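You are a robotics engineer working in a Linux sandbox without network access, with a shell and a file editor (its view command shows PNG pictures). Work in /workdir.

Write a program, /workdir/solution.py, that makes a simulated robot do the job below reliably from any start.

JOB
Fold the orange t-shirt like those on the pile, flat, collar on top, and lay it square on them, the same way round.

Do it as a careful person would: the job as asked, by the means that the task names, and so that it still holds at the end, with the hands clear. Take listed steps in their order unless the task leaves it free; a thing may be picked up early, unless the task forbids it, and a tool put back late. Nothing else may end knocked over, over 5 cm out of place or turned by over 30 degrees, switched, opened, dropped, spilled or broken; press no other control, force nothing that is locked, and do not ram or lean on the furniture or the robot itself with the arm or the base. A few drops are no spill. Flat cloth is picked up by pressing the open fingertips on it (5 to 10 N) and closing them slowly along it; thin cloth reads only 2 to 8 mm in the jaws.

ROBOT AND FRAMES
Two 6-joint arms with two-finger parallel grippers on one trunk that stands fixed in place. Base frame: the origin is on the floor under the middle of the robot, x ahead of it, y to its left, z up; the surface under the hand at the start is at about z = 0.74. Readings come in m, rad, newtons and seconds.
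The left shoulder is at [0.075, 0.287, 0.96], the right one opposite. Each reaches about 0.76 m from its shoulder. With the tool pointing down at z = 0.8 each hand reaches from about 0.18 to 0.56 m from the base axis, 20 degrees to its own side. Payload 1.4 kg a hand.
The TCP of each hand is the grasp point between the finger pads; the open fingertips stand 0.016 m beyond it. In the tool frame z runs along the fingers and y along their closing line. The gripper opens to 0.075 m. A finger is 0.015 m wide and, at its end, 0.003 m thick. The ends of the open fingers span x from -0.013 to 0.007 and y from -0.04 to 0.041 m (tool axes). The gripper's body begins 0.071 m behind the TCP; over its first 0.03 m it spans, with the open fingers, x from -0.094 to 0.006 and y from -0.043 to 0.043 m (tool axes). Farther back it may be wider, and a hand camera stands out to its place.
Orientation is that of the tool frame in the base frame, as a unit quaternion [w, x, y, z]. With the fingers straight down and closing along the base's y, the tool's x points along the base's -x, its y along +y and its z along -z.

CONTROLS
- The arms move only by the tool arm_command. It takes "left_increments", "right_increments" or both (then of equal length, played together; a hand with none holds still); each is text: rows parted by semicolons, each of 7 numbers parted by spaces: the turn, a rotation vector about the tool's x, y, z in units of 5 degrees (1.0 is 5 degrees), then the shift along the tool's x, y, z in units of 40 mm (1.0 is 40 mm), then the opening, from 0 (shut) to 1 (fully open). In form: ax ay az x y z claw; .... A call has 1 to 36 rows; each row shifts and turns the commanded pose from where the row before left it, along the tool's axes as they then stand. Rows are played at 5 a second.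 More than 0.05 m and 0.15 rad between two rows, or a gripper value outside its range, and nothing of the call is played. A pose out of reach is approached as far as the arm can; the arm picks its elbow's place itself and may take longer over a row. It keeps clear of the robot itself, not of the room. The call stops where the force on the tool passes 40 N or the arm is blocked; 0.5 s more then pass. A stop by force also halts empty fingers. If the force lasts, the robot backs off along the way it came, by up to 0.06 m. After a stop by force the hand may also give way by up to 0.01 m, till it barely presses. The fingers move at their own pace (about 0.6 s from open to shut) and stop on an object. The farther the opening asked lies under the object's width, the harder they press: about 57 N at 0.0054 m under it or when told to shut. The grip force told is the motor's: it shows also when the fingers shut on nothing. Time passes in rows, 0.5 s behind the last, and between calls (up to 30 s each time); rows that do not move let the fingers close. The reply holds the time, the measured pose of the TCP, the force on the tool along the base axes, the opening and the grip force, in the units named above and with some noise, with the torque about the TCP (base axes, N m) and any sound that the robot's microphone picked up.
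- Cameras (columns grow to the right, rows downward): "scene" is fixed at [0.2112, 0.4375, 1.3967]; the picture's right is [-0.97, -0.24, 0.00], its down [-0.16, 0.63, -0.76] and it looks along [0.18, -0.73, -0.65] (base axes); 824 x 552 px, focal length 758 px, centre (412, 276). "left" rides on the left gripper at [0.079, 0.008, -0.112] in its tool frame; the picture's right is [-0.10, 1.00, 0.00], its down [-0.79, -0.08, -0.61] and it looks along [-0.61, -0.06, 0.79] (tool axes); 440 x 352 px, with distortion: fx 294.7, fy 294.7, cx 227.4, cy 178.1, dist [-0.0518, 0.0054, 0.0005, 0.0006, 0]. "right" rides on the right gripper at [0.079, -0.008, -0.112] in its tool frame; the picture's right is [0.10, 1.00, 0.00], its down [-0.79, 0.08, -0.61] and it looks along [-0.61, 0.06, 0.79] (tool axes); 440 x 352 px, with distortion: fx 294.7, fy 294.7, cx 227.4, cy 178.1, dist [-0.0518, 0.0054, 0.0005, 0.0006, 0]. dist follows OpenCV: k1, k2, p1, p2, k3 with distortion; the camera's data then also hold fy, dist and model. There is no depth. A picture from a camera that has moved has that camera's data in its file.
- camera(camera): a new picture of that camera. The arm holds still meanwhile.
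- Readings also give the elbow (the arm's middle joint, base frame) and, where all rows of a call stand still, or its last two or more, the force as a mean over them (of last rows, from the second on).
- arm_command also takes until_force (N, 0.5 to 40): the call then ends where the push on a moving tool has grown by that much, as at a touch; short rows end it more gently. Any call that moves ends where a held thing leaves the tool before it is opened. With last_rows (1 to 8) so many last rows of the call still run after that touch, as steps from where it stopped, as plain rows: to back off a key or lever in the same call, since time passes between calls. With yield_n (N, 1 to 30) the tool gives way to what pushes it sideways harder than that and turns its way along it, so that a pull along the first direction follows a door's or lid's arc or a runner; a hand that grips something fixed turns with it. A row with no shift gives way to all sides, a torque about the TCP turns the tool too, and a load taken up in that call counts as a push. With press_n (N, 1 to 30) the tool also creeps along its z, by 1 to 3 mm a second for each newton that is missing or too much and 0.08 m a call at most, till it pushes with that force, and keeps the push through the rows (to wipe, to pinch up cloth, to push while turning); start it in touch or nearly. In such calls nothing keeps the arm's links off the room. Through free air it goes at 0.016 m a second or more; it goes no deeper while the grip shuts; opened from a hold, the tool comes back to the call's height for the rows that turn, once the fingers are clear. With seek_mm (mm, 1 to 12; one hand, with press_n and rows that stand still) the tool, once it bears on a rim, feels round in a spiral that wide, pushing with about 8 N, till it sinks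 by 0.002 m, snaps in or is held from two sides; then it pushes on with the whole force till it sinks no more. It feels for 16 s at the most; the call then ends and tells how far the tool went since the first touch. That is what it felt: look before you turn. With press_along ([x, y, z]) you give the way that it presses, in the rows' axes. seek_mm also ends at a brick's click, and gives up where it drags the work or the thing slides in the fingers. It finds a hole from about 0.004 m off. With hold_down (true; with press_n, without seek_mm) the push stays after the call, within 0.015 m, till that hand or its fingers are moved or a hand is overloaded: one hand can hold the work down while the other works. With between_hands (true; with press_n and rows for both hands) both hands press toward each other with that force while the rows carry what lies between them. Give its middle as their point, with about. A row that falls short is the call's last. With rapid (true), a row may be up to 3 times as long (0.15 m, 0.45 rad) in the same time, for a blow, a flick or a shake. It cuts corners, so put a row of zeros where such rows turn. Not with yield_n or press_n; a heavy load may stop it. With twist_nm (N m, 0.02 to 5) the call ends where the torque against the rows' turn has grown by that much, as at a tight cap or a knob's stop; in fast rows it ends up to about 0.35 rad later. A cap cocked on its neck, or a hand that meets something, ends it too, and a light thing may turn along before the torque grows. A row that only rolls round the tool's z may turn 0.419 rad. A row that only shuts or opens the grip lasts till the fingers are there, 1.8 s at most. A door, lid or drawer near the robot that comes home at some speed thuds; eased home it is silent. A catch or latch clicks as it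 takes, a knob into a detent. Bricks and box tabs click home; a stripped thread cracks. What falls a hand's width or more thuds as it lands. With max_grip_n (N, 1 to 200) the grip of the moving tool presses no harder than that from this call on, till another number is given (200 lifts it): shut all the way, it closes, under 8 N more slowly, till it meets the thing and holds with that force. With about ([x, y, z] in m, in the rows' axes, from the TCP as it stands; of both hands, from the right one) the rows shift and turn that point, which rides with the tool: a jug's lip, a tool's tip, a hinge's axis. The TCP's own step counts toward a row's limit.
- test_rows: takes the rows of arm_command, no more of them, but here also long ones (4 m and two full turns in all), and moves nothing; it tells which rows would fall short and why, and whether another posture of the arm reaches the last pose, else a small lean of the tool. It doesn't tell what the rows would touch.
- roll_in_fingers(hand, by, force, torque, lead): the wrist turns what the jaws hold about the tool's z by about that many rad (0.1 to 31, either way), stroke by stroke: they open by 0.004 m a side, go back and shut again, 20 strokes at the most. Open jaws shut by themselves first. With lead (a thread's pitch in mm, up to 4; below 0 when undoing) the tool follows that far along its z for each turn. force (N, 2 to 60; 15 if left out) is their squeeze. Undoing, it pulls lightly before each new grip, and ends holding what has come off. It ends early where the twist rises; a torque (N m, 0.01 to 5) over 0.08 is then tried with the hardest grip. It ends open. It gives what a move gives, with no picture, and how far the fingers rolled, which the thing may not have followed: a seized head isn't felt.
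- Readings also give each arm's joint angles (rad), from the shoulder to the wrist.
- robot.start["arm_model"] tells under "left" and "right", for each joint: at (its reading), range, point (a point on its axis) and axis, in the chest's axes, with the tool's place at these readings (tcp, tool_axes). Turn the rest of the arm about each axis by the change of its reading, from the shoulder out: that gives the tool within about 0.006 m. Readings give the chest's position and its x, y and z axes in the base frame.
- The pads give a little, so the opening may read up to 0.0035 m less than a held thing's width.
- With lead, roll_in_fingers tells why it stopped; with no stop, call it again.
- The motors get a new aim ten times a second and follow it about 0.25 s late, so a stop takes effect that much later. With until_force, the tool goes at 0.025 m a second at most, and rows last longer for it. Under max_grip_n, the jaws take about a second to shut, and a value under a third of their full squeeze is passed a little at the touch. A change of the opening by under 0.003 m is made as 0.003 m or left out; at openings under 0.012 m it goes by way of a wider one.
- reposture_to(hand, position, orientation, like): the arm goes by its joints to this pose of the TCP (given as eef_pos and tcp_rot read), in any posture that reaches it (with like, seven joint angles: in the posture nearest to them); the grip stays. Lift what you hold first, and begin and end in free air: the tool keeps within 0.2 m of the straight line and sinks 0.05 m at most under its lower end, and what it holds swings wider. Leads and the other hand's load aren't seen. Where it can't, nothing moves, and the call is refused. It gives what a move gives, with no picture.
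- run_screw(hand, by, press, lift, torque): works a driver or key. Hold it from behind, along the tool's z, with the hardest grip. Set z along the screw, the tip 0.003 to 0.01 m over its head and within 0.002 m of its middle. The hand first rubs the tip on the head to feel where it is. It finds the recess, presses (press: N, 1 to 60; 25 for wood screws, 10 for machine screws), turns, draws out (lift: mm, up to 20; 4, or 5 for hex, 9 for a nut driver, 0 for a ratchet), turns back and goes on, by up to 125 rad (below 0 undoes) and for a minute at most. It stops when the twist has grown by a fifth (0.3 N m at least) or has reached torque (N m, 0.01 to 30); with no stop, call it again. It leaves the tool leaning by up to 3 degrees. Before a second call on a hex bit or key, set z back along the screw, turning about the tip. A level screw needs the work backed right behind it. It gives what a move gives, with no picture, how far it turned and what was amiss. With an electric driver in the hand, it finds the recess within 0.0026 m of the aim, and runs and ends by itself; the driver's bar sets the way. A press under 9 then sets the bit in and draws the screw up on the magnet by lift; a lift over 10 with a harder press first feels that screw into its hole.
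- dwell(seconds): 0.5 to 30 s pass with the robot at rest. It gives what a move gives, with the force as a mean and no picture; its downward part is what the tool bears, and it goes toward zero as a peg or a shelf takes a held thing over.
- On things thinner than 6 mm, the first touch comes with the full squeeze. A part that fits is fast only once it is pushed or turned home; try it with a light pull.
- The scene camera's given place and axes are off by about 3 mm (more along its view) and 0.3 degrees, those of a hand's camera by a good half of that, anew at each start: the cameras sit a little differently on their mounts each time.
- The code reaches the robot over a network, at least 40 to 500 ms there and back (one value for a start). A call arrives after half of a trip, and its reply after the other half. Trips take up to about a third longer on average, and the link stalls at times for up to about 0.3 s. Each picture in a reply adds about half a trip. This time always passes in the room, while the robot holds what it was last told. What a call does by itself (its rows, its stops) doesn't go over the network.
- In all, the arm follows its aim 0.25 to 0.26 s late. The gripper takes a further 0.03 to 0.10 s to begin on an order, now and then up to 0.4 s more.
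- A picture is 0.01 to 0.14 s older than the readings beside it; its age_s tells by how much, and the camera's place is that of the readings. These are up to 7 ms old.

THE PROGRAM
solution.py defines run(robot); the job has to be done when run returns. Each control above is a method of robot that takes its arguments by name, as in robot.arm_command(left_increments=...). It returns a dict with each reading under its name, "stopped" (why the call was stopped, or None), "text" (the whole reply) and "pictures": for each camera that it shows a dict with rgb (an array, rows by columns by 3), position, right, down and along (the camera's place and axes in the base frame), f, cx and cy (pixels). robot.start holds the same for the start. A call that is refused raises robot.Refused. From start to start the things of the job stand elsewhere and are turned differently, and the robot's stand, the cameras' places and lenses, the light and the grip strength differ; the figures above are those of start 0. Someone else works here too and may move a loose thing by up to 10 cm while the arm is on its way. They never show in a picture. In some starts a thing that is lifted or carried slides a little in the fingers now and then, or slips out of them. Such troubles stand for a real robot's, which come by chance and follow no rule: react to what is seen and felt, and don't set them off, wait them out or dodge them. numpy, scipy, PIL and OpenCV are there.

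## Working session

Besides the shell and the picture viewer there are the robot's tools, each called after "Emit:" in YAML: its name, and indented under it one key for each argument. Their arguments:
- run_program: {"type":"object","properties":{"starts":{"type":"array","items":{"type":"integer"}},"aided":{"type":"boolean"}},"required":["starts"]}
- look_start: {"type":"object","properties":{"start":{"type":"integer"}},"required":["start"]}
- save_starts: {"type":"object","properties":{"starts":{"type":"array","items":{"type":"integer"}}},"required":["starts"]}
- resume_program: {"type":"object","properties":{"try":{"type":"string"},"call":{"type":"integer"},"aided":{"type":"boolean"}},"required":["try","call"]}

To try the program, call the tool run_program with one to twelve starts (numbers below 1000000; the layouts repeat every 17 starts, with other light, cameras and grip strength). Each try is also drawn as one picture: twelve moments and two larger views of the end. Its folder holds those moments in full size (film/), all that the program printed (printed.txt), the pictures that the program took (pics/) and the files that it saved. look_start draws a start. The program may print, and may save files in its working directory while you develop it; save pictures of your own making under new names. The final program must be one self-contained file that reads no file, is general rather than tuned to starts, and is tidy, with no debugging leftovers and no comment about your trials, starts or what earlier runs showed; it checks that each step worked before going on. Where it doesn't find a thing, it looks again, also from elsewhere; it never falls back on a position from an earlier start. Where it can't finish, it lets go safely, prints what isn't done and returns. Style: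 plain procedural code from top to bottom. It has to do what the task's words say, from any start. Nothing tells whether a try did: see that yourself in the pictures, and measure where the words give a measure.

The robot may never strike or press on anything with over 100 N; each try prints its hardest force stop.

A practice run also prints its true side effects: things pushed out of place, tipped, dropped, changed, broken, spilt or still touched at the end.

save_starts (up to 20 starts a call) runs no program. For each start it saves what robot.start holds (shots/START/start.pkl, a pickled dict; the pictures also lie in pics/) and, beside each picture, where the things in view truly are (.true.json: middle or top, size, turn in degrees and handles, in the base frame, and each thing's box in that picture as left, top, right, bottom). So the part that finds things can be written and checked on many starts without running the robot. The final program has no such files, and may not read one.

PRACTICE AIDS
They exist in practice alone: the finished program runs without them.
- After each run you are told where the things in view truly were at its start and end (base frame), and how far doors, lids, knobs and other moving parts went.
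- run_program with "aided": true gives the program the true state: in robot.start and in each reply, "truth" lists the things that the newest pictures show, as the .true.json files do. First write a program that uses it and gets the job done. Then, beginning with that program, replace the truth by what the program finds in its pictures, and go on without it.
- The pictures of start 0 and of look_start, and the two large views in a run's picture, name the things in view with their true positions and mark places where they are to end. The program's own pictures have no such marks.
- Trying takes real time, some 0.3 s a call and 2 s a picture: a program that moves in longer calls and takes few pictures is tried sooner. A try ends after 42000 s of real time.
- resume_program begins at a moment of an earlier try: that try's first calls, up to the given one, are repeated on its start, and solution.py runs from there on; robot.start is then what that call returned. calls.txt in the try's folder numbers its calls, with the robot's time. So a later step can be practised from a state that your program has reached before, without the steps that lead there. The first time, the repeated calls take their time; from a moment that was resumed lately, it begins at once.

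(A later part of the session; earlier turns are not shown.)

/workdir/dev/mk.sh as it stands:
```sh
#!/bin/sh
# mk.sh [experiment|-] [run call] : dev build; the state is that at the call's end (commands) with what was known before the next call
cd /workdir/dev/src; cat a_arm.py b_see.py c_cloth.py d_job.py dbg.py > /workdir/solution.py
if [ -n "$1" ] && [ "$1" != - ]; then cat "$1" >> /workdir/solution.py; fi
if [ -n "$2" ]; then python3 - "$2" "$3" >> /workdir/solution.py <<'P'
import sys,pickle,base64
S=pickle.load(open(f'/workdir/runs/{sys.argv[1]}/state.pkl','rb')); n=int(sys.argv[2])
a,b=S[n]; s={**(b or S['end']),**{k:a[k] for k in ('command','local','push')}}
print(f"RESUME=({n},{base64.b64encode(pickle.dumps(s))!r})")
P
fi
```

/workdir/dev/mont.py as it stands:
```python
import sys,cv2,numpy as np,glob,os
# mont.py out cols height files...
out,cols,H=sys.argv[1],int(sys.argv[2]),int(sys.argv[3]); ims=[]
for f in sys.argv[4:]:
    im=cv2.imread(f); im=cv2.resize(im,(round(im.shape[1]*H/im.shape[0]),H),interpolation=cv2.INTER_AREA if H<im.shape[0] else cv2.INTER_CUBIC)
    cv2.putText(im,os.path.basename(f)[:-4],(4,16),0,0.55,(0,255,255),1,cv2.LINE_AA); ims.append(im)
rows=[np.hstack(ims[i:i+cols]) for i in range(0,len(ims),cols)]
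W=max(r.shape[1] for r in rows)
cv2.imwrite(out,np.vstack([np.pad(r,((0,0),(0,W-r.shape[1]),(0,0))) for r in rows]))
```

```bash
cd /workdir/dev; cat src/b_see.py; cat src/c_cloth.py
```

```text
# ---------------------------------------------------------------- seeing

# Half the outline of a t-shirt that lies flat: along it from the hem, and across from its middle.
HALF_SHIRT = [(0, 0.1825), (0.296, 0.1825), (0.279, 0.22), (0.378, 0.281), (0.387, 0.275), (0.455, 0.153),
              (0.487, 0.07), (0.499, 0.057), (0.487, 0.03), (0.484, 0)]
SHIRT = np.array([(a, -b) for a, b in HALF_SHIRT] + HALF_SHIRT[-2::-1])[::-1]
CLOTH = TABLE + 0.003
GRID = np.stack(np.meshgrid(np.arange(0, 1.001, 0.01), np.arange(-0.8, 0.801, 0.01), indexing="ij"), -1)


def orthonormal(matrix):
    u, _, v = np.linalg.svd(matrix)
    return u @ v


def project(view, points, pose):
    local = (points - pose[0]) @ pose[1]
    depth = np.maximum(local[..., 2], 1e-3)
    x, y = local[..., 0] / depth, local[..., 1] / depth
    k1, k2, p1, p2, k3 = view["dist"]
    r = np.minimum(x * x + y * y, 2.5)
    radial = 1 + k1 * r + k2 * r ** 2 + k3 * r ** 3
    x, y = x * radial + 2 * p1 * x * y + p2 * (r + 2 * x * x), y * radial + p1 * (r + 2 * y * y) + 2 * p2 * x * y
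    return np.stack([x, y], -1) * view["lens"].diagonal()[:2] + view["lens"][:2, 2]


def rays(view, pixels):
    flat = cv2.undistortPoints(pixels.astype(float).reshape(-1, 1, 2), view["lens"], view["dist"]).reshape(-1, 2)
    return np.c_[flat, np.ones(len(flat))]


def on_plane(directions, pose, height):
    """Where rays of a camera meet a level plane, and how far off that is."""
    directions = directions @ pose[1].T
    distance = (height - pose[0][2]) / np.minimum(directions[:, 2], -0.05)
    return (pose[0] + distance[:, None] * directions)[:, :2], distance


def make_view(name, picture):
    """A picture with its lens, its camera's place as read, and the pixels that the own gripper or the stand hides."""
    axes = orthonormal(np.array([picture["right"], picture["down"], picture["along"]]).T)
    view = {"name": name, "rgb": picture["rgb"], "pose": (np.array(picture["position"]), axes),
            "lens": np.array([[picture["f"], 0, picture["cx"]], [0, picture.get("fy", picture["f"]), picture["cy"]],
                              [0, 0, 1.0]]),
            "dist": np.array(picture.get("dist", np.zeros(5)), float)}
    hidden = np.zeros(view["rgb"].shape[:2], np.uint8)
    if name in HANDS:
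        position, axes = view["hand"] = read_pose(name)
        half = gap_of(name) / 2
        parts = [[[0.008, s * (half - 0.001), 0.018], [0.008, s * (half + 0.004), 0.018],
                  [-0.013, s * (half - 0.001), 0.018], [0.008, s * (half + 0.029), -0.066],
                  [0.008, s * (half - 0.001), -0.07], [-0.06, s * (half - 0.001), -0.06]] for s in (-1, 1)]
        parts.append([[x, y, z] for x in (0.008, -0.094) for y in (-0.062, 0.062) for z in (-0.064, -0.09)])
        for part in parts:
            corners = project(view, position + np.array(part) @ axes.T, view["pose"])
            cv2.fillConvexPoly(hidden, cv2.convexHull(corners.astype(np.int32)), 1)
        hidden = cv2.dilate(hidden, np.ones((13, 13), np.uint8))
    hidden[:3], hidden[-3:], hidden[:, :3], hidden[:, -3:] = 1, 1, 1, 1
    pixels = np.indices(hidden.shape)[::-1, ::4, ::4]
    stand = on_plane(rays(view, pixels.reshape(2, -1).T), camera_pose(view), STAND_TOP)[0][:, 0] < STAND_FRONT + 0.004
    stand = cv2.resize(stand.reshape(pixels.shape[1:]).astype(np.uint8), hidden.shape[::-1])
    view["hidden"] = (hidden | stand) > 0
    return view


def take_view(name):
    return make_view(name, state["robot"].camera(camera=name)["pictures"][name])


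def camera_pose(view, offsets=None, error=np.zeros(6)):
    """The camera's true place and axes; error turns and shifts it further, about the TCP for a hand."""
    position, axes = view["pose"]
    pivot, rotation, shift = position, turn(error[:3]), error[3:]
    if "hand" in view:
        pivot = view["hand"][0]
        place, tool_axes = shifted(view["name"], *view["hand"], (offsets or state["offsets"])[view["name"]])
        rotation, shift = rotation @ tool_axes @ view["hand"][1].T, shift + place - pivot
    return pivot + shift + rotation @ (position - pivot), rotation @ axes


def balanced(rgb):
    """Red, green and blue of a picture, scaled so that its grey parts are neutral."""
    smooth = cv2.GaussianBlur(rgb, (0, 0), 0.9) + 4.0
    sample = smooth[::4, ::4].reshape(-1, 3)
    sample = np.vstack([sample / sample[:, 1:2], np.ones(3)])
    grey = sample[(np.abs(np.log(sample[:, 0])) < 0.24) & (np.abs(np.log(sample[:, 0] / sample[:, 2])) < 0.45)]
    return np.moveaxis(smooth / np.median(grey, 0), -1, 0)


def orange(rgb):
    red, green, blue_ = balanced(rgb)
    return (red > 1.24 * green) & (red > 1.36 * blue_)


def blue(rgb):
    red, _, blue_ = balanced(rgb)
    return (blue_ > 1.32 * red) & (blue_ > 35)


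def pixels_of(view, points):
    """The rows and columns at which a view has these points, and whether it shows them."""
    pose = camera_pose(view)
    pixels = np.clip(project(view, points, pose), 0, np.array(view["hidden"].shape[::-1]) - 1).astype(int)
    where = pixels[..., 1], pixels[..., 0]
    return where, ~view["hidden"][where] & (unit(points - pose[0]) @ pose[1][:, 2] > 0.6)


def votes_for(views, colour, height):
    """For each centimetre of the table: 1 where the views show the colour, -1 where they do not, 0 where none sees."""
    points = np.concatenate([GRID, np.full((*GRID.shape[:2], 1), height)], -1)
    found, seen = np.zeros(GRID.shape[:2]), np.zeros(GRID.shape[:2])
    for view in views:
        where, shown = pixels_of(view, points)
        found, seen = found + (shown & colour(view["rgb"])[where]), seen + shown
    return (2 * found - seen) / np.maximum(seen, 1)


def search(votes, outline, yaws):
    """The frame, with one of these yaws, at which the outline gathers most votes, and their area in square metres."""
    best = []
    for yaw in np.radians(yaws):
        stamp = np.zeros((121, 121))
        corners = placed(outline, np.array([60, 60, yaw, 100]))
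        cv2.fillPoly(stamp, [np.round(corners[:, ::-1]).astype(np.int32)], 1)
        score = cv2.filter2D(votes, -1, stamp, borderType=cv2.BORDER_CONSTANT)
        at = np.unravel_index(score.argmax(), score.shape)
        best.append((score[at] * 1e-4, *GRID[at], yaw))
    area, *frame = max(best)
    return np.r_[frame, 1], area


def edges_of(view, mask, every=4):
    """Rays to points on the mask's outline that nothing hides, and rays to a step farther along it."""
    mask = cv2.morphologyEx(mask.astype(np.uint8), cv2.MORPH_OPEN, np.ones((3, 3), np.uint8))
    lines = [c[:, 0] for c in cv2.findContours(mask, cv2.RETR_EXTERNAL, cv2.CHAIN_APPROX_NONE)[0]
             if cv2.contourArea(c) > 150]
    if not lines:
        return np.zeros((0, 3)), np.zeros((0, 3))
    pixels = np.vstack(lines)
    along = unit(np.vstack([np.roll(line, -4, 0) - np.roll(line, 4, 0) for line in lines]))
    chosen = np.flatnonzero(~view["hidden"][pixels[:, 1], pixels[:, 0]])[::every]
    if not len(chosen):
        return np.zeros((0, 3)), np.zeros((0, 3))
    return rays(view, pixels[chosen] + 0.5), rays(view, pixels[chosen] + 0.5 + along[chosen])


def nearest_sides(points, along, outline):
    """For edge points, the nearest side of the outline that runs their way, and the distance to it."""
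    sides = np.roll(outline, -1, 0) - outline
    offsets = points[:, None] - outline
    share = np.clip((offsets * sides).sum(-1) / (sides * sides).sum(-1), 0, 1)
    distance = np.linalg.norm(offsets - share[..., None] * sides, axis=-1) + 0.2 * (along @ unit(sides).T > -0.75)
    return distance.argmin(1), distance.min(1)


def fit_edges(edge_sets, model, spread, height=CLOTH, reach=0.04):
    """Fit parameters, with these prior spreads about zero, so that the edges lie on an outline.

    model(x) gives the cameras' poses and the outline. Returns x and each edge point's distance from the outline.
    """
    x = np.zeros(len(spread))
    for tolerance in np.r_[np.geomspace(reach, 0.002, 8), 0.002, 0.002]:
        poses, outline = model(x)
        matches = []
        for (first, second), pose in zip(edge_sets, poses):
            points, distance = on_plane(first, pose, height)
            side, miss = nearest_sides(points, unit(on_plane(second, pose, height)[0] - points), outline)
            matches.append((side, miss, 1 / (1 + (miss / tolerance) ** 2) / (0.003 + 0.012 * distance)))

        def residuals(values):
            poses, outline = model(values)
            normals = unit(np.roll(outline, -1, 0) - outline) @ np.array([[0, -1], [1, 0]])
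            parts = [((on_plane(edges[0], pose, height)[0] - outline[side]) * normals[side]).sum(1) * weight
                     for edges, pose, (side, _, weight) in zip(edge_sets, poses, matches)]
            return np.concatenate(parts + [values / spread])

        now = residuals(x)
        slopes = np.stack([(residuals(x + 1e-5 * e) - now) / 1e-5 for e in np.eye(len(x))], 1)
        x = x - np.linalg.lstsq(slopes, now, rcond=None)[0]
    return x, [miss for _, miss, _ in matches]


def look_pose(hand, target, others=()):
    """A pose from which the hand's camera looks down on target from as high and as straight as it can.

    It keeps clear of the other hand at the poses given.
    """
    mount = orthonormal(np.array([[-0.1 * SIDE[hand], 1, 0], [-0.79, -0.08 * SIDE[hand], -0.61],
                                  [-0.61, -0.06 * SIDE[hand], 0.79]]).T)
    yaw, height, back, aside = (a.ravel() for a in np.meshgrid(
        np.radians(np.arange(-150, 151, 15)), np.arange(1.25, 0.99, -0.03), np.arange(-0.1, 0.51 if others else 0.21, 0.05),
        np.arange(-0.18, 0.19, 0.06)))
    ahead = np.c_[np.cos(yaw), np.sin(yaw), 0 * yaw]
    camera = np.r_[target[:2], 0] + height[:, None] * UP - back[:, None] * ahead + aside[:, None] * np.cross(UP, ahead)
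    along = unit(np.r_[target[:2], TABLE] + 0.16 * (height - TABLE)[:, None] * ahead - camera)
    down = unit(ahead - along * (ahead * along).sum(1, keepdims=True))
    axes = np.stack([np.cross(down, along), down, along], -1) @ mount.T
    places = camera - axes @ np.array([0.079, 0.008 * SIDE[hand], -0.112])
    angles = joints(hand, places, axes)[0]
    faults, (centres, radii) = strains(hand, places, axes, OPEN)
    good = (faults < -0.004).all(1) & (np.abs(angles[:, 3:]) < [1.42, 1.4, 1.93]).all(1)
    good &= (places[:, 0] > 0.2) & (places[:, 2] > 0.88)
    for pose in others:
        good[good] = overlaps((centres[good], radii), balls_of(OTHER[hand], *pose)).max(-1) < -0.02
    if not good.any():
        raise Trouble(f"the {hand} hand cannot look at {np.round(target, 2)}")
    best = np.where(good, height - 2 * (back ** 2 + aside ** 2) - 0.011 * np.abs(yaw), -9).argmax()
    return places[best], axes[best], OPEN


def look_at(hand, target):
    travel({hand: look_pose(hand, target)})
    return take_view(hand)


def look_with_both(target):
    """A picture from high above with each hand's camera."""
    views = []
    for hand in HANDS:
        park([OTHER[hand]])
        views.append(look_at(hand, target))
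    park()
    return views


def share_on(misses, tolerance=0.006):
    return float(np.mean(np.r_[np.concatenate(misses), 1] < tolerance))


def calibrate(views, frame):
    """Refine the flat shirt's frame, and learn from it how far the joints stand off their readings."""
    edge_sets = [edges_of(view, orange(view["rgb"]), 5) for view in views]
    spread = [0.05, 0.05, 0.2, 0.01] + 2 * [0.01, 0.007, 0.012, 0.04, 0.04, 0.05]
    for view in views:
        spread += [0.006] * 3 + [0.002 if "hand" in view else 0.003] * 3

    def offsets_of(x):
        return {"left": SAG + x[4:10], "right": SAG + x[10:16]}

    def model(x):
        poses = [camera_pose(view, offsets_of(x), error) for view, error in zip(views, x[16:].reshape(-1, 6))]
        return poses, placed(SHIRT, frame + x[:4])

    x, misses = fit_edges(edge_sets, model, np.array(spread))
    return frame + x[:4], offsets_of(x), misses


def flat_outline(shape):
    return SHIRT


def strip_outline(shape):
    """The shirt with its sides folded in: shape holds changes of its half widths and of its ends."""
    sides = [[(end, s * (0.107 + widths[0])), (0.24, s * (0.107 + widths[1])), (0.474 + shape[8], s * (0.107 + widths[2]))]
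             for s, widths, end in ((1, shape[:3], shape[6]), (-1, shape[3:6], shape[7]))]
    neck = [(along + shape[8], across) for along, across in HALF_SHIRT[6:]]
    return np.array(sides[0] + neck + [(a, -b) for a, b in neck[-2::-1]] + sides[1][::-1])


def half_outline(shape):
    """The shirt with its left side folded in."""
    return np.vstack([strip_outline(shape)[:3], SHIRT[6:]])


def folded_outline(shape):
    """A folded shirt about its middle, the collar ahead: shape holds changes of length, width and taper."""
    length, width, taper = 0.117 + shape[0] / 2, 0.104 + shape[1] / 2, shape[2] / 2
    half = [(-length, width - taper), (0, width), (length, width)]
    return np.array(half + [(a, -b) for a, b in half[::-1]])


# For each form of the shirt: its outline, the spreads of its shape values and the height of its edges.
FORMS = {"flat": (flat_outline, [], CLOTH),
         "half": (half_outline, [0.015] * 6 + [0.005, 0.005, 0.004], TABLE + 0.005),
         "strip": (strip_outline, [0.015] * 6 + [0.01] * 3, TABLE + 0.006),
         "folded": (folded_outline, [0.02, 0.02, 0.01], TABLE + 0.012)}


def fit_form(views, form, frame, colour=orange, raised=0.0):
    """Refine a form's frame and shape from the colour's edges in the views."""
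    outline_of, spread, height = FORMS[form]
    edge_sets = [edges_of(view, colour(view["rgb"]), 4) for view in views]
    first = 3 + len(spread)
    spread = [0.03, 0.03, 0.15] + spread + ([0.005] * 3 + [0.002] * 3) * len(views)

    def model(x):
        poses = [camera_pose(view, error=error) for view, error in zip(views, x[first:].reshape(-1, 6))]
        return poses, placed(outline_of(x[3:first]), frame + np.r_[x[:3], 0])

    x, misses = fit_edges(edge_sets, model, np.array(spread), height + raised, 0.03)
    found = {"form": form, "frame": frame + np.r_[x[:3], 0], "outline": outline_of(x[3:first]), "match": share_on(misses)}
    (note if colour is orange else log)("fit", form, found["frame"][:2], round(np.degrees(found["frame"][2]), 1), x[3:first].round(3), round(found["match"], 2))  #D
    return found


def search_form(votes, form, yaws):
    outline_of, spread, _ = FORMS[form]
    return search(votes, outline_of(np.zeros(len(spread))), yaws)

# ---------------------------------------------------------------- handling cloth

def plan_pinches(wishes, gap, lean=0.0, weights=(1, 8, 0.7)):
    """Pinches of edges for (spot, inward heading) wishes: one finger stands on spot, the other one closes toward it.

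    Leaning outward, the hand puts more of its push on the outer finger. A repeated step leans a little differently.
    """
    goals, lean = {}, lean + (0, -2, 2)[state["repeats"] % 3]
    for hand, (spot, inward) in wishes.items():
        easy = 0.6 * bearing(spot - shoulder(hand)[:2])
        axes = tool(easy + (inward - easy) % 180 - 90, lean, inward)
        goals[hand] = [(np.r_[spot, TABLE + height] - heading(inward) * opening / 2, axes, opening)
                       for height, opening in ((0.04, gap), (-0.005, gap), (-0.005, 0.0))]
    grasps = {}
    for hand, poses in plan(goals, dict.fromkeys(goals, weights), 20).items():
        spot, inward = wishes[hand]
        axes = poses[1][1]
        across = unit(axes[:, 1] * [1, 1, 0]) * np.sign(axes[:, 1] @ heading(inward))
        grasps[hand] = {"spot": np.array(spot), "axes": axes, "across": across, "gap": gap,
                        "outward": unit(spot - shoulder(hand)[:2])}
        log("   pinch", hand, np.round(spot, 3), "change", round(bearing(across) - inward), "lean", np.degrees(axes[2, 1]).round(), "tilt", np.degrees(np.arcsin(axes[2, 0])).round())  #D
    return grasps


def pinch_pose(grasp, height, gap=None, back=0.0):
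    gap = grasp["gap"] if gap is None else gap
    tip = np.r_[grasp["spot"] - back * grasp["outward"], height] - grasp["across"] * gap / 2
    return tcp_for(tip, grasp["axes"], gap), grasp["axes"], gap


def goal_over(grasp, height):
    return tip_of(pinch_pose(grasp, TABLE + height)), grasp["axes"], grasp["gap"]


def poses_for(goals, weights=None):
    return {hand: path[0] for hand, path in plan({hand: [goal] for hand, goal in goals.items()}, weights).items()}


def hover(grasp, height=0.026):
    return [pinch_pose(grasp, TABLE + height)] * 2


def make_up_lag(hand):
    state["push"][hand] = state["command"][hand][0] - read_pose(hand)[0]


def settle(hand, shirt, spread=0.02):
    """Close over an edge of the shirt, see by how much the hand is off the place where it is thought to be."""
    view = take_view(hand)
    edges, height = edges_of(view, orange(view["rgb"]), 3), FORMS[shirt["form"]][2]
    near = np.linalg.norm(on_plane(edges[0], camera_pose(view), height)[0] - true_pose(hand)[0][:2], axis=1) < 0.11
    edges, outline = (edges[0][near], edges[1][near]), placed(shirt["outline"], shirt["frame"])
    error, misses = fit_edges([edges], lambda x: ([camera_pose(view, error=x)], outline),
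                              np.array([0.008] * 3 + [spread, spread, 0.0005]), height, 0.03)
    note("settle", hand, (error[3:5] * 1000).round(), round(share_on(misses), 2), len(misses[0]))  #D
    if len(misses[0]) < 25 or share_on(misses) < 0.4 or np.linalg.norm(error[3:]) > 0.055 * share_on(misses):
        raise Trouble(f"the shirt's edge is not under the {hand} hand")
    state["local"][hand] = error[3:]


def pinch(grasps, press=0.005, back=0.0):
    """From hovering, press the open fingertips on the table, and shut them with the inner one staying where it is.

    The fingertips of a stretched arm creep outward under the push; they are held back by so much.
    """
    feeling = dict(grasps)
    for hand in grasps:
        make_up_lag(hand)
    move({hand: [pinch_pose(grasp, TABLE + z, None, back / 3) for z in (0.012, 0.003, -0.004)] for hand, grasp in feeling.items()})
    for depth in (0.004, 0.009, 0.014, 0.019):
        for hand in list(feeling):
            height = tip_of(true_pose(hand))[2] - TABLE
            log("   touch", hand, round(height * 1000, 1), depth)  #D
            if height + depth > 0.004:
                state["local"][hand][2] += 0.001 - height
                state["push"][hand][2] = np.clip(state["push"][hand][2], -0.004, 0)
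                del feeling[hand]
        if not feeling:
            break
        move({hand: [pinch_pose(grasp, TABLE - depth - 0.005, None, back / 3)] for hand, grasp in feeling.items()})
    move({hand: [pinch_pose(grasp, TABLE - press, grasp["gap"] * (1 - shut), back * min(1, 0.5 + shut))
                 for shut in np.r_[np.linspace(0, 1, 8), 1]] for hand, grasp in grasps.items()})
    for hand in grasps:
        state["push"][hand] = np.zeros(3)
    check_hold(grasps)


def check_hold(hands):
    for hand in hands:
        if gap_of(hand) < 0.0007:
            raise Trouble(f"the {hand} hand has no hold of the shirt")


def brush_off(tip, axes, onward):
    """Goals that let go at tip and stroke the pinched bit of cloth flat on the way out."""
    return [(tip + onward * far + UP * high, axes, 0.014)
            for far, high in ((0, 0), (0, 0), (0.015, 0.002), (0.03, 0.005), (0.036, 0.03), (0.036, 0.07))]


def let_go():
    """Open the hands where they are, raise those that are low, and take them aside."""
    for hand in HANDS:
        state["push"][hand] = np.zeros(3)
        position, axes, held = true_pose(hand)
        if position[2] < 0.9:
            gap, eased = max(held, 0.03), position + 0.004 * UP
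            clear = np.maximum(tip_of((position, axes, gap)) + 0.09 * UP, [0.24, -1, 0])
            with suppress(Trouble):
                move({hand: [(eased, axes, held)] + [(eased, axes, gap)] * 3 + [(position + 0.03 * UP, axes, gap)]})
            with suppress(Trouble):
                move(plan({hand: [(clear, axes, gap)]}))
    park()
```

```bash
cd /workdir/dev; cat src/dbg.py; cat src/x60.py; cat src/x61.py; ls ../runs | tail -22; ls ../runs/063*/ ../runs/063*/pics
```

```text
import time, pickle, copy, base64
np.set_printoptions(precision=3, suppress=True, linewidth=170)
LOG=[]; SNAP={}; T0=time.time(); TXT=[]; TRUTH={}
def log(*a): TXT.append(' '.join(str(k) for k in a))
def note(*a):
    log('##',*a)
    if a[0] in ('EXC','!!','off'): print(f"[{state['robot'].n}]",*a)
def snap(): return copy.deepcopy({k:v for k,v in state.items() if k not in('robot','reply')})
class Spy:
    def __init__(s,robot,n=0): s.r=robot; s.start=robot.start; s.Refused=robot.Refused; s.n=n
    def __getattr__(s,name):
        def call(**k):
            import sys
            SNAP[s.n]=(SNAP.get(s.n,(snap(),))[0],snap())
            r=getattr(s.r,name)(**k); s.n+=1; SNAP[s.n]=(snap(),None)
            f=sys._getframe(1); tags=[]
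            while f and len(tags)<4 and f.f_code.co_name!='run': tags.append(f.f_code.co_name); f=f.f_back
            tag='<'.join(t for t in tags if t not in ('move','take_view','job'))
            LOG.append((s.n,tag,{k:v for k,v in r.items() if k!='pictures'},state['command'].copy())); TRUTH.update({t['name']:t for t in r.get('truth',[])})
            if name=='arm_command':
                for h in HANDS:
                    if h+'_increments' in k:
                        c=state['command'][h]; p=np.array(r[h+'_eef_pos']); w,x,y,z=r[h+'_tcp_rot']; R=Rotation.from_quat([x,y,z,w]).as_matrix()
                        log(f"[{s.n}] {tag} t={r['t']:.1f} w={time.time()-T0:.0f} n={k[h+'_increments'].count(';')+1} {h[0]} tip={tip_of((p,R,r[h+'_finger_gap'])).round(3)} err={((p-c[0])*1000).round()} F={np.round(r[h+'_ft_force'])} gap={r[h+'_finger_gap']} gf={r[h+'_finger_force']:.0f}")
                extra=[l for l in r['text'].split('\n') if not l.startswith(('left_','right_','chest','t:','left j','right j','stops so far'))]
                if extra: note('!!',extra)
            else: log(f"[{s.n}] {tag} {name} {k} w={time.time()-T0:.0f}")
            return r
        return call
VIEWS={}
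_make_view=make_view
def make_view(name,picture):
    v=_make_view(name,picture); VIEWS[state['robot'].n]=v; return v
def dump():
    pickle.dump(LOG,open('log.pkl','wb')); SNAP['end']=snap(); pickle.dump(SNAP,open('state.pkl','wb')); open('log.txt','w').write('\n'.join(TXT)+'\n')
    pickle.dump({n:{k:x for k,x in v.items() if k!='rgb'}|{'hidden':np.packbits(v['hidden'])} for n,v in VIEWS.items()},open('views.pkl','wb'))
RESUME=None
def run(robot):
    spy=Spy(robot,RESUME[0] if RESUME else 0)
    if RESUME:
        begin(spy); state.update(pickle.loads(base64.b64decode(RESUME[1])))
    else: begin(spy)
    try: job()
    except Exception as e:
        import traceback; note('EXC',repr(e),[f'{f.name}:{f.lineno}' for f in traceback.extract_tb(e.__traceback__)[1:]])
        if type(robot).__name__=='Fake': raise
    finally: dump()
def show(cam='scene'):
    take_view(cam); log('    ',[(k['name'][7:11],k['centre'],k['yaw']+90,k['tilt']) for k in TRUTH.values() if 'yaw' in k], [(k['corners'],k['top_z'],k.get('own_corners'),k.get('neck')) for k in TRUTH.values() if 'corners' in k])
def inspect(frame,hand='left',z=0.79,dirs=(0,60,120,180,270)):
    mount = orthonormal(np.array([[-0.1 * SIDE[hand], 1, 0], [-0.79, -0.08 * SIDE[hand], -0.61],[-0.61, -0.06 * SIDE[hand], 0.79]]).T)
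    for d in dirs:
        dd,el,r,roll=(a.ravel() for a in np.meshgrid(np.radians(d+np.degrees(frame[2])+np.arange(-30,31,10)),np.radians(np.arange(15,56,5)),[0.24,0.28,0.32],np.radians(np.arange(0,360,15))))
        off=np.c_[np.cos(dd)*np.cos(el),np.sin(dd)*np.cos(el),np.sin(el)]; cam=np.r_[frame[:2],z]+r[:,None]*off; along=-off
        down=unit(-UP+along*along[:,2:]); down=down*np.cos(roll)[:,None]+np.cross(along,down)*np.sin(roll)[:,None]
        axes=np.stack([np.cross(down,along),down,along],-1)@mount.T; places=cam-axes@np.array([0.079,0.008*SIDE[hand],-0.112])
        f,b=strains(hand,places,axes,OPEN); ang=joints(hand,places,axes)[0]
        good=(f<-0.004).all(1)&(np.abs(ang[:,3:])<[1.42,1.4,1.93]).all(1)&(places[:,0]>0.2)&((b[0][...,2]-b[1]).min(1)>0.84)&((b[0][...,1]+b[1]).max(1)<max(0.62,frame[1]+0.2))
        if not good.any(): log('no inspect',d); continue
        k=np.where(good,-el-0.5*np.abs(wrapped(dd-np.radians(d)-frame[2]))-0.1*np.abs(wrapped(roll)),-99).argmax()
        p,R,g=aim_of(hand)
        travel({hand:(np.r_[frame[:2]-[0.05,0],1.0],tool(0,20),OPEN)}); travel({hand:(places[k],axes[k],OPEN)}); take_view(hand)
B0={}
def tell(label,cam='left'):
    take_view(cam); b=[k for k in TRUTH.values() if 'blue' in k['name']]; o=[k for k in TRUTH.values() if 'corners' in k]
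    if not b or not o: return
    b,o=b[0],o[0]; b0=B0.setdefault('b',b); fr=np.r_[b0['centre'][:2],np.radians(b0['yaw']+90),1]; f=lambda p:(within(p,fr)*1000).round().astype(int).tolist()
    C=[f(c)+[round((c[2]-0.74)*1000)] for c in o['corners']]; m=np.mean(C,0); C.sort(key=lambda c:np.arctan2(c[1]-m[1],c[0]-m[0]))
    t=f"{label} blue {f(b['centre'])} {b['yaw']-b0['yaw']:.0f} {C} top {o['top_z']}"; print(t); log('TELL',t)
# (across, along from the end, height, lean, step)
WAY=[(-0.14,-.015,.12,0,.02),(-0.1,-.02,.12,0,.01),(-0.04,-.02,.12,0,.01),(-0.01,-.02,.13,0,.005),(0.02,-.016,.145,0,.004),(0.045,-.01,.145,0,.004),(0.06,-.006,.125,0,.004),(0.075,-.002,.095,0,.004),(0.085,0,.07,0,.004),(0.09,0,.052,0,.004)]
ALONG=0.02; SHOW=(-0.1,-0.01,0.02,0.045,0.075,0.09)
def job():
    shirt,pile=state['shirt'],state['pile']
    frame, place = shirt["frame"], pile["frame"]
    yaw = np.degrees(place[2])
    held = np.array([ALONG, shirt["outline"][1, 1] - 0.05])
    grasp = plan_pinches({"left": (placed(held, frame), np.degrees(frame[2]) - 90)}, OPEN)["left"]
    start = within(grasp["spot"], place)
    extra = - 0.22 * within(placed([0, -0.1], frame), place)[0]
    def goal(across, along, height, lean=0):
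        return np.r_[placed([held[0]+along+extra*np.interp(across,[-0.2,-0.14,0,0.06],[0,1,1,0]), across], place), TABLE + height], tool(yaw,lean,yaw-90), 0.0
    a=start[0]-held[0]
    lift = [(start[1] - 0.01, a, 0.045), (start[1] - 0.01, a, 0.08), (start[1] + 0.015, a, 0.115)]
    path = plan({"left": [goal(*point[:4]) for point in lift + WAY]}, {"left": (4, 1, 1)})["left"]
    print('lean', [np.degrees(np.arcsin(p[1][:, 2] @ np.c_[heading(yaw - 90), heading(yaw)])).round().tolist() for p in path[4::2]])
    travel(poses_for({"left": goal_over(grasp, 0.11)}))
    move({"left": hover(grasp, 0.05)}); tell('start')
    pinch({"left": grasp}, 0.065 * np.sum((grasp["spot"] - shoulder("left")[:2]) ** 2) - 0.004)
    move({"left": [pinch_pose(grasp, TABLE + 0.015, 0.0)] + path[:3]}, 0.02); print('gap',gap_of('left'))
    for k,w in enumerate(WAY):
        move({"left": path[3+k:4+k]}, w[4])
        if w[0] in SHOW: tell(w[:4])
    tip, axes, _ = goal(*WAY[-1][:4])
    move(plan({"left": [(tip + 0.024 * heading(yaw + 90) + high * UP, axes, 0.052) for high in (0, 0.005, 0.03, 0.08)]}), 0.03)
    shirt = see_folded(pile["seen at"], place[2], pile); note("off", "pile", offset_from(shirt["frame"], pile["frame"]), shirt["outline"][2] * 2); tell('end')
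    inspect(place,dirs=(60,))
def side_pose(frame, d, others, hand='right', z=0.8):
    mount = orthonormal(np.array([[-0.1 * SIDE[hand], 1, 0], [-0.79, -0.08 * SIDE[hand], -0.61],[-0.61, -0.06 * SIDE[hand], 0.79]]).T)
    dd,el,r,roll=(a.ravel() for a in np.meshgrid(np.radians(d+np.degrees(frame[2])+np.arange(-40,41,10)),np.radians(np.arange(10,56,5)),[0.24,0.28,0.32,0.36,0.4],np.radians(np.arange(0,360,15))))
    off=np.c_[np.cos(dd)*np.cos(el),np.sin(dd)*np.cos(el),np.sin(el)]; cam=np.r_[frame[:2],z]+r[:,None]*off; along=-off
    down=unit(-UP+along*along[:,2:]); down=down*np.cos(roll)[:,None]+np.cross(along,down)*np.sin(roll)[:,None]
    axes=np.stack([np.cross(down,along),down,along],-1)@mount.T; places=cam-axes@np.array([0.079,0.008*SIDE[hand],-0.112])
    f,b=strains(hand,places,axes,OPEN); ang=joints(hand,places,axes)[0]
    good=(f<-0.004).all(1)&(np.abs(ang[:,3:])<[1.42,1.4,1.93]).all(1)&(places[:,0]>0.2)&((b[0][...,2]-b[1]).min(1)>0.8)
    for pose in others: good[good]=overlaps((b[0][good],b[1]),balls_of(OTHER[hand],*pose)).max(-1)<-0.01
    k=np.where(good,-el-1.0*np.abs(wrapped(dd-np.radians(d)-frame[2]))-0.05*np.abs(wrapped(roll))-r,-99).argmax()
    log('side',good.sum(),np.degrees([dd[k],el[k],roll[k]]),r[k]); return places[k],axes[k],OPEN
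WAY=[(-0.225,-.005,.16,-25,.012),(-0.21,-.01,.2,-40,.012),(-0.17,-.01,.23,-45,.012),(-0.12,-.01,.24,-45,.012),(-0.09,-.01,.225,-45,.008),(-0.055,-.01,.21,-38,.008),(-0.02,-.01,.195,-28,.008),(0.012,-.008,.17,-15,.008),(0.036,-.006,.143,-5,.008),(0.056,-.004,.115,0,.008),(0.072,-.004,.085,0,.008),(0.083,-.004,.052,0,.005)]
ALONG=0.02; SHOW=(-0.225,-0.21,-0.12,-0.055,0.012,0.056)
def job():
    shirt,pile=state['shirt'],state['pile']
    frame, place = shirt["frame"], pile["frame"]
    yaw = np.degrees(place[2])
    held = np.array([ALONG, shirt["outline"][1, 1] - 0.05])
    grasp = plan_pinches({"left": (placed(held, frame), np.degrees(frame[2]) - 90)}, OPEN)["left"]
    start = within(grasp["spot"], place)
    extra = - 0.22 * within(placed([0, -0.1], frame), place)[0]
    def goal(across, along, height, lean=0):
        return np.r_[placed([held[0]+along+extra*np.interp(across,[-0.2,-0.14,0,0.06],[0,1,1,0]), across], place), TABLE + height], tool(yaw,lean,yaw-90), 0.0
    a=start[0]-held[0]
    lift = [(start[1] - 0.01, a, 0.045), (start[1] - 0.01, a, 0.08), (start[1] - 0.005, a, 0.12, -10)]
    path = plan({"left": [goal(*point[:4]) for point in lift + WAY]}, {"left": (4, 1, 1)})["left"]
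    print('lean', [np.degrees(np.arcsin(p[1][:, 2] @ np.c_[heading(yaw - 90), heading(yaw)])).round().tolist() for p in path[4::2]])
    side=side_pose(np.r_[placed([0.0,-0.15],place),place[2]],320,path+[pinch_pose(grasp,TABLE)],z=0.86)
    travel(poses_for({"left": goal_over(grasp, 0.11)})|{'right':side})
    move({"left": hover(grasp, 0.05)}); tell('start')
    pinch({"left": grasp}, 0.065 * np.sum((grasp["spot"] - shoulder("left")[:2]) ** 2) - 0.004)
    move({"left": [pinch_pose(grasp, TABLE + 0.015, 0.0)] + path[:3]}, 0.02); print('gap',gap_of('left'))
    for k,w in enumerate(WAY):
        move({"left": path[3+k:4+k]}, w[4])
        if w[0] in SHOW: tell(w[:4],'right')
    tip, axes, _ = goal(*WAY[-1][:4])
    move(plan({"left": [(tip + 0.024 * heading(yaw + 90) + high * UP, axes, 0.052) for high in (0, 0.005, 0.03, 0.08)]}), 0.03)
    shirt = see_folded(pile["seen at"], place[2], pile); note("off", "pile", offset_from(shirt["frame"], pile["frame"]), shirt["outline"][2] * 2); tell('end')
059_start41
059_start42
059_start43
059_start44
059_start47
059_start48
059_start49
060_start49
061_start21
061_start22
061_start33
061_start34
061_start35
061_start36
061_start37
061_start40
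061_start42
061_start46
061_start47
061_start48
062_start42
063_start42
../runs/063_start42/:
calls.txt
film
film.png
log.pkl
log.txt
pics
printed.txt
solution.py
state.pkl
views.pkl

../runs/063_start42/pics:
112_left.json
112_left.png
115_left.json
115_left.png
121_right.json
121_right.png
123_right.json
123_right.png
127_right.json
127_right.png
130_right.json
130_right.png
133_right.json
133_right.png
137_right.json
137_right.png
143_left.json
143_left.png
144_left.json
144_left.png
```

```bash
cd /workdir/dev; P=../runs/063_start42/pics; python3 mont.py /tmp/m.png 3 400 $P/121_right.png $P/123_right.png $P/127_right.png $P/130_right.png $P/133_right.png $P/137_right.png $P/115_left.png $P/143_left.png $P/144_left.png; cat ../runs/063_start42/printed.txt
```

```text
lean [[-36.0, 6.0], [-42.0, 5.0], [-38.0, 1.0], [-15.0, 0.0], [0.0, 0.0], [0.0, 0.0]]
start blue [0, 0] 0 [[-90, -384, 10], [136, -377, 7], [128, -173, 13], [-102, -184, 6]] top 0.78
gap 0.007
(-0.225, -0.005, 0.16, -25) blue [0, 0] 0 [[-84, -324, 12], [132, -262, 12], [84, -175, 134], [-72, -150, 105]] top 0.93
(-0.21, -0.01, 0.2, -40) blue [0, 0] 0 [[-83, -276, 15], [97, -227, 184], [94, -140, 13], [-74, -129, 152]] top 0.973
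(-0.12, -0.01, 0.24, -45) blue [0, 0] 0 [[-89, -150, 44], [24, -201, 36], [109, -120, 112], [-80, -39, 197]] top 1.008
(-0.055, -0.01, 0.21, -38) blue [0, 0] 0 [[-86, -143, 21], [78, -158, 7], [81, -16, 199], [-84, 18, 160]] top 0.978
(0.012, -0.008, 0.17, -15) blue [0, 0] 0 [[-91, -135, 26], [74, -144, 9], [88, 41, 158], [-79, 62, 101]] top 0.941
(0.056, -0.004, 0.115, 0) blue [0, 0] 0 [[-93, -128, 44], [71, -142, 12], [104, 75, 103], [-78, 82, 66]] top 0.888
[113] off pile [ 0.001 -0.004  8.659] [0.227 0.233]
end blue [0, 0] 0 [[-95, -120, 43], [73, -139, 23], [102, 110, 47], [-93, 87, 48]] top 0.825
```

View /tmp/m.png

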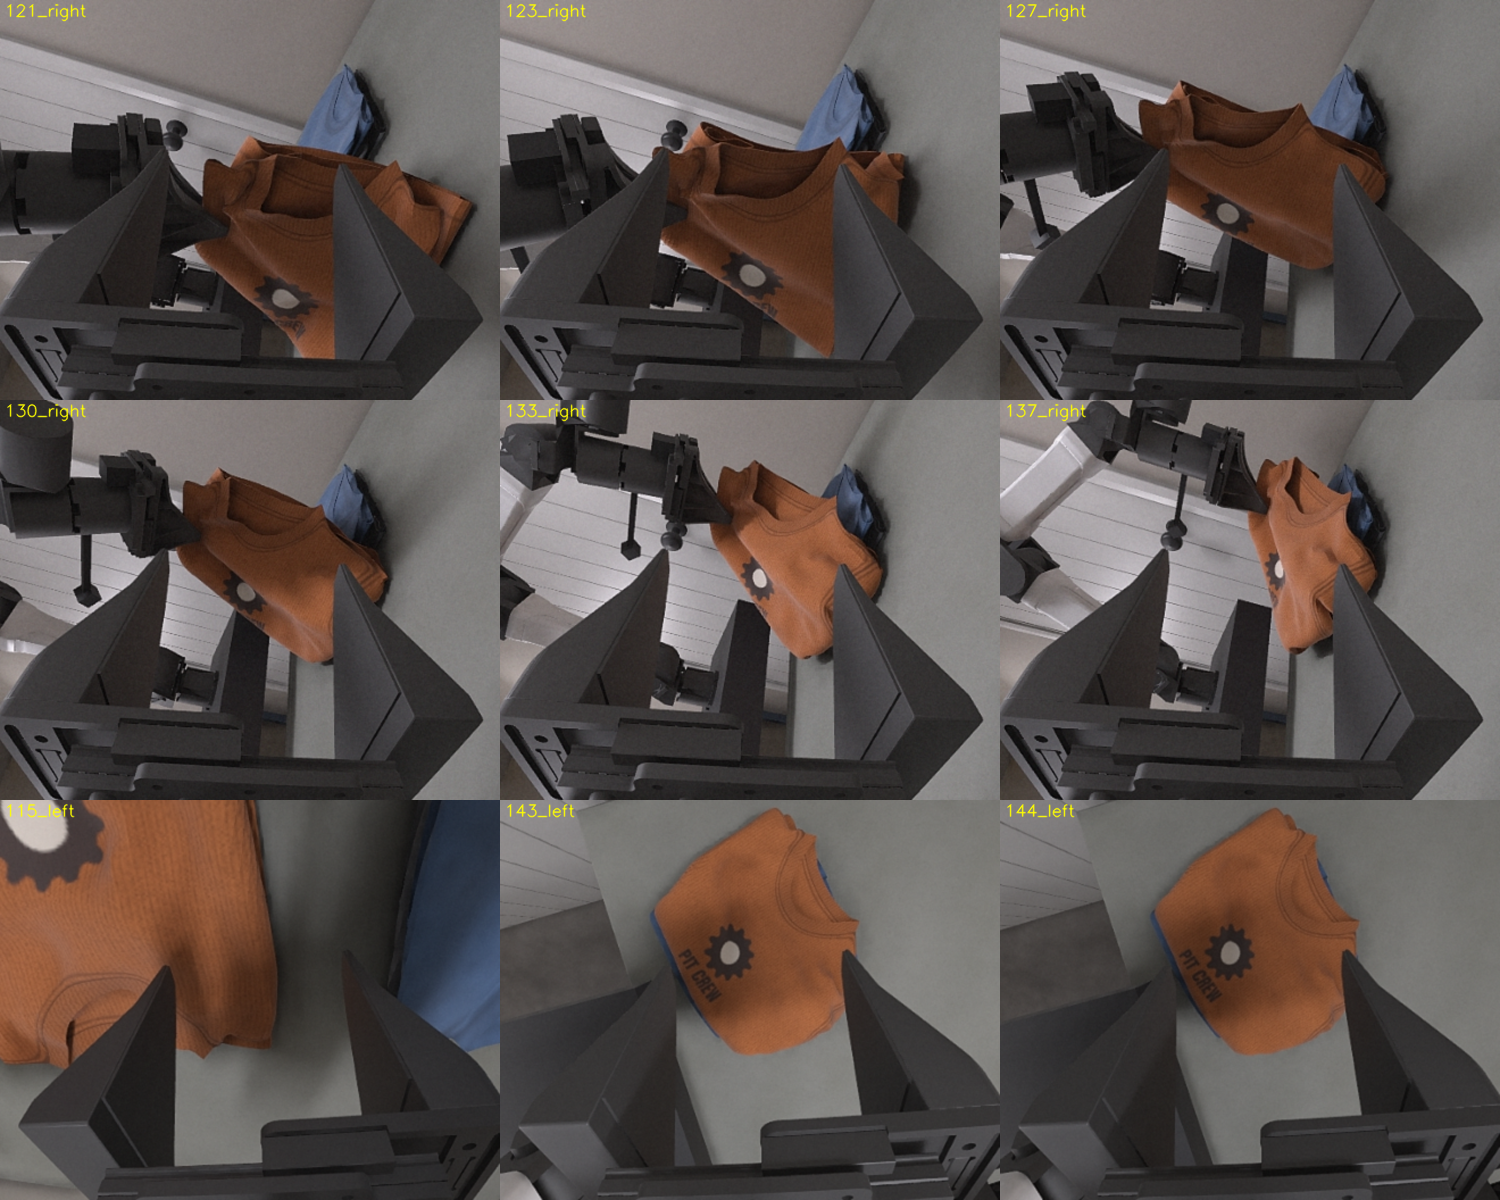

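```bash
cd /workdir/dev; cat > var.sh <<'E'
#!/bin/sh
# var.sh exp run call 'python lines'
cd /workdir/dev; ./mk.sh $1 $2 $3; printf '%s\n' "$4" >> /workdir/solution.py; python3 -m py_compile /workdir/solution.py && echo built
E
chmod +x var.sh
sed -i 's/(start\[1\] - 0.005, a, 0.12, -10)/(start[1] + 0.005, a, 0.115, WAY[0][3] \/ 2)/' src/x61.py
./var.sh x61.py 061_start42 86 "WAY=[(-0.17,-.01,.14,-12,.015),(-0.1,-.015,.155,-15,.012),(-0.055,-.015,.16,-15,.008),(-0.035,-.015,.178,-15,.005),(-0.015,-.015,.195,-15,.005),(0.005,-.014,.195,-12,.005),(0.025,-.012,.18,-6,.005),(0.048,-.008,.152,0,.005),(0.066,-.006,.12,0,.006),(0.078,-.004,.088,0,.006),(0.083,-.004,.052,0,.005)]; SHOW=(-0.1,-0.055,-0.015,0.005,0.025,0.066)"
```

```text
built
```

Emit:
resume_program:
  try: "061_start42"
  call: 86
  aided: true

```text
start 42: the program ran to its end; ended at 230 s after 27 calls; force stops 0; side effects: none; picture: runs/064_start42/film.png
truly, at the start (base frame, m): orange t-shirt middle [0.452, -0.016, 0.742], its own corners (two of the hem, then the upper outer ends) [[0.175, -0.171, 0.742], [0.212, 0.192, 0.742], [0.606, 0.244, 0.742], [0.55, -0.302, 0.742]], the middle of its top edge [0.675, -0.039, 0.742], 100% lying open; folded blue t-shirt middle [0.303, 0.45, 0.771], turned -76.0 degrees; folded grey t-shirt middle [0.306, 0.457, 0.75], turned -77.0 degrees
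truly, at the end (base frame, m): orange t-shirt middle [0.292, 0.47, 0.796], its own corners (two of the hem, then the upper outer ends) [[0.39, 0.534, 0.798], [0.411, 0.466, 0.792], [0.3, 0.511, 0.801], [0.289, 0.462, 0.786]], the middle of its top edge [0.377, 0.517, 0.788], 26% lying open; folded blue t-shirt middle [0.303, 0.45, 0.771], turned -76.0 degrees; folded grey t-shirt middle [0.306, 0.457, 0.75], turned -77.0 degrees
lean [[-15.0, -0.0], [-15.0, -0.0], [-12.0, -0.0], [-0.0, -0.0], [-0.0, -0.0]]
start blue [0, 0] 0 [[-90, -384, 10], [136, -377, 7], [128, -173, 13], [-102, -184, 6]] top 0.78
gap 0.007
(-0.1, -0.015, 0.155, -15) blue [0, 0] 0 [[-107, -199, 12], [113, -156, 13], [68, -52, 135], [-85, -34, 115]] top 0.927
(-0.055, -0.015, 0.16, -15) blue [0, 0] 0 [[-114, -172, 12], [107, -142, 11], [73, -16, 144], [-90, 3, 113]] top 0.931
(-0.015, -0.015, 0.195, -15) blue [0, 0] 0 [[-114, -125, 40], [108, -111, 39], [83, 15, 185], [-77, 50, 136]] top 0.965
(0.005, -0.014, 0.195, -12) blue [0, 0] 0 [[-106, -106, 53], [115, -74, 54], [79, 43, 179], [-79, 68, 148]] top 0.968
(0.025, -0.012, 0.18, -6) blue [0, 0] 0 [[-110, -94, 43], [115, -73, 54], [87, 58, 171], [-74, 85, 130]] top 0.954
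(0.066, -0.006, 0.12, 0) blue [0, 0] 0 [[-111, -89, 49], [115, -73, 54], [99, 94, 105], [-73, 110, 69]] top 0.895
[112] off pile [0.003 0.018 3.609] [0.216 0.216]
end blue [0, 0] 0 [[-112, -86, 49], [116, -73, 54], [104, 113, 38], [-89, 116, 47]] top 0.826
```

```bash
cd /workdir/dev; P=../runs/064_start42/pics; python3 mont.py /tmp/m.png 3 400 $(ls $P/*right.png) $(ls $P/*left.png | tail -2)
```

```text
(no output)
```

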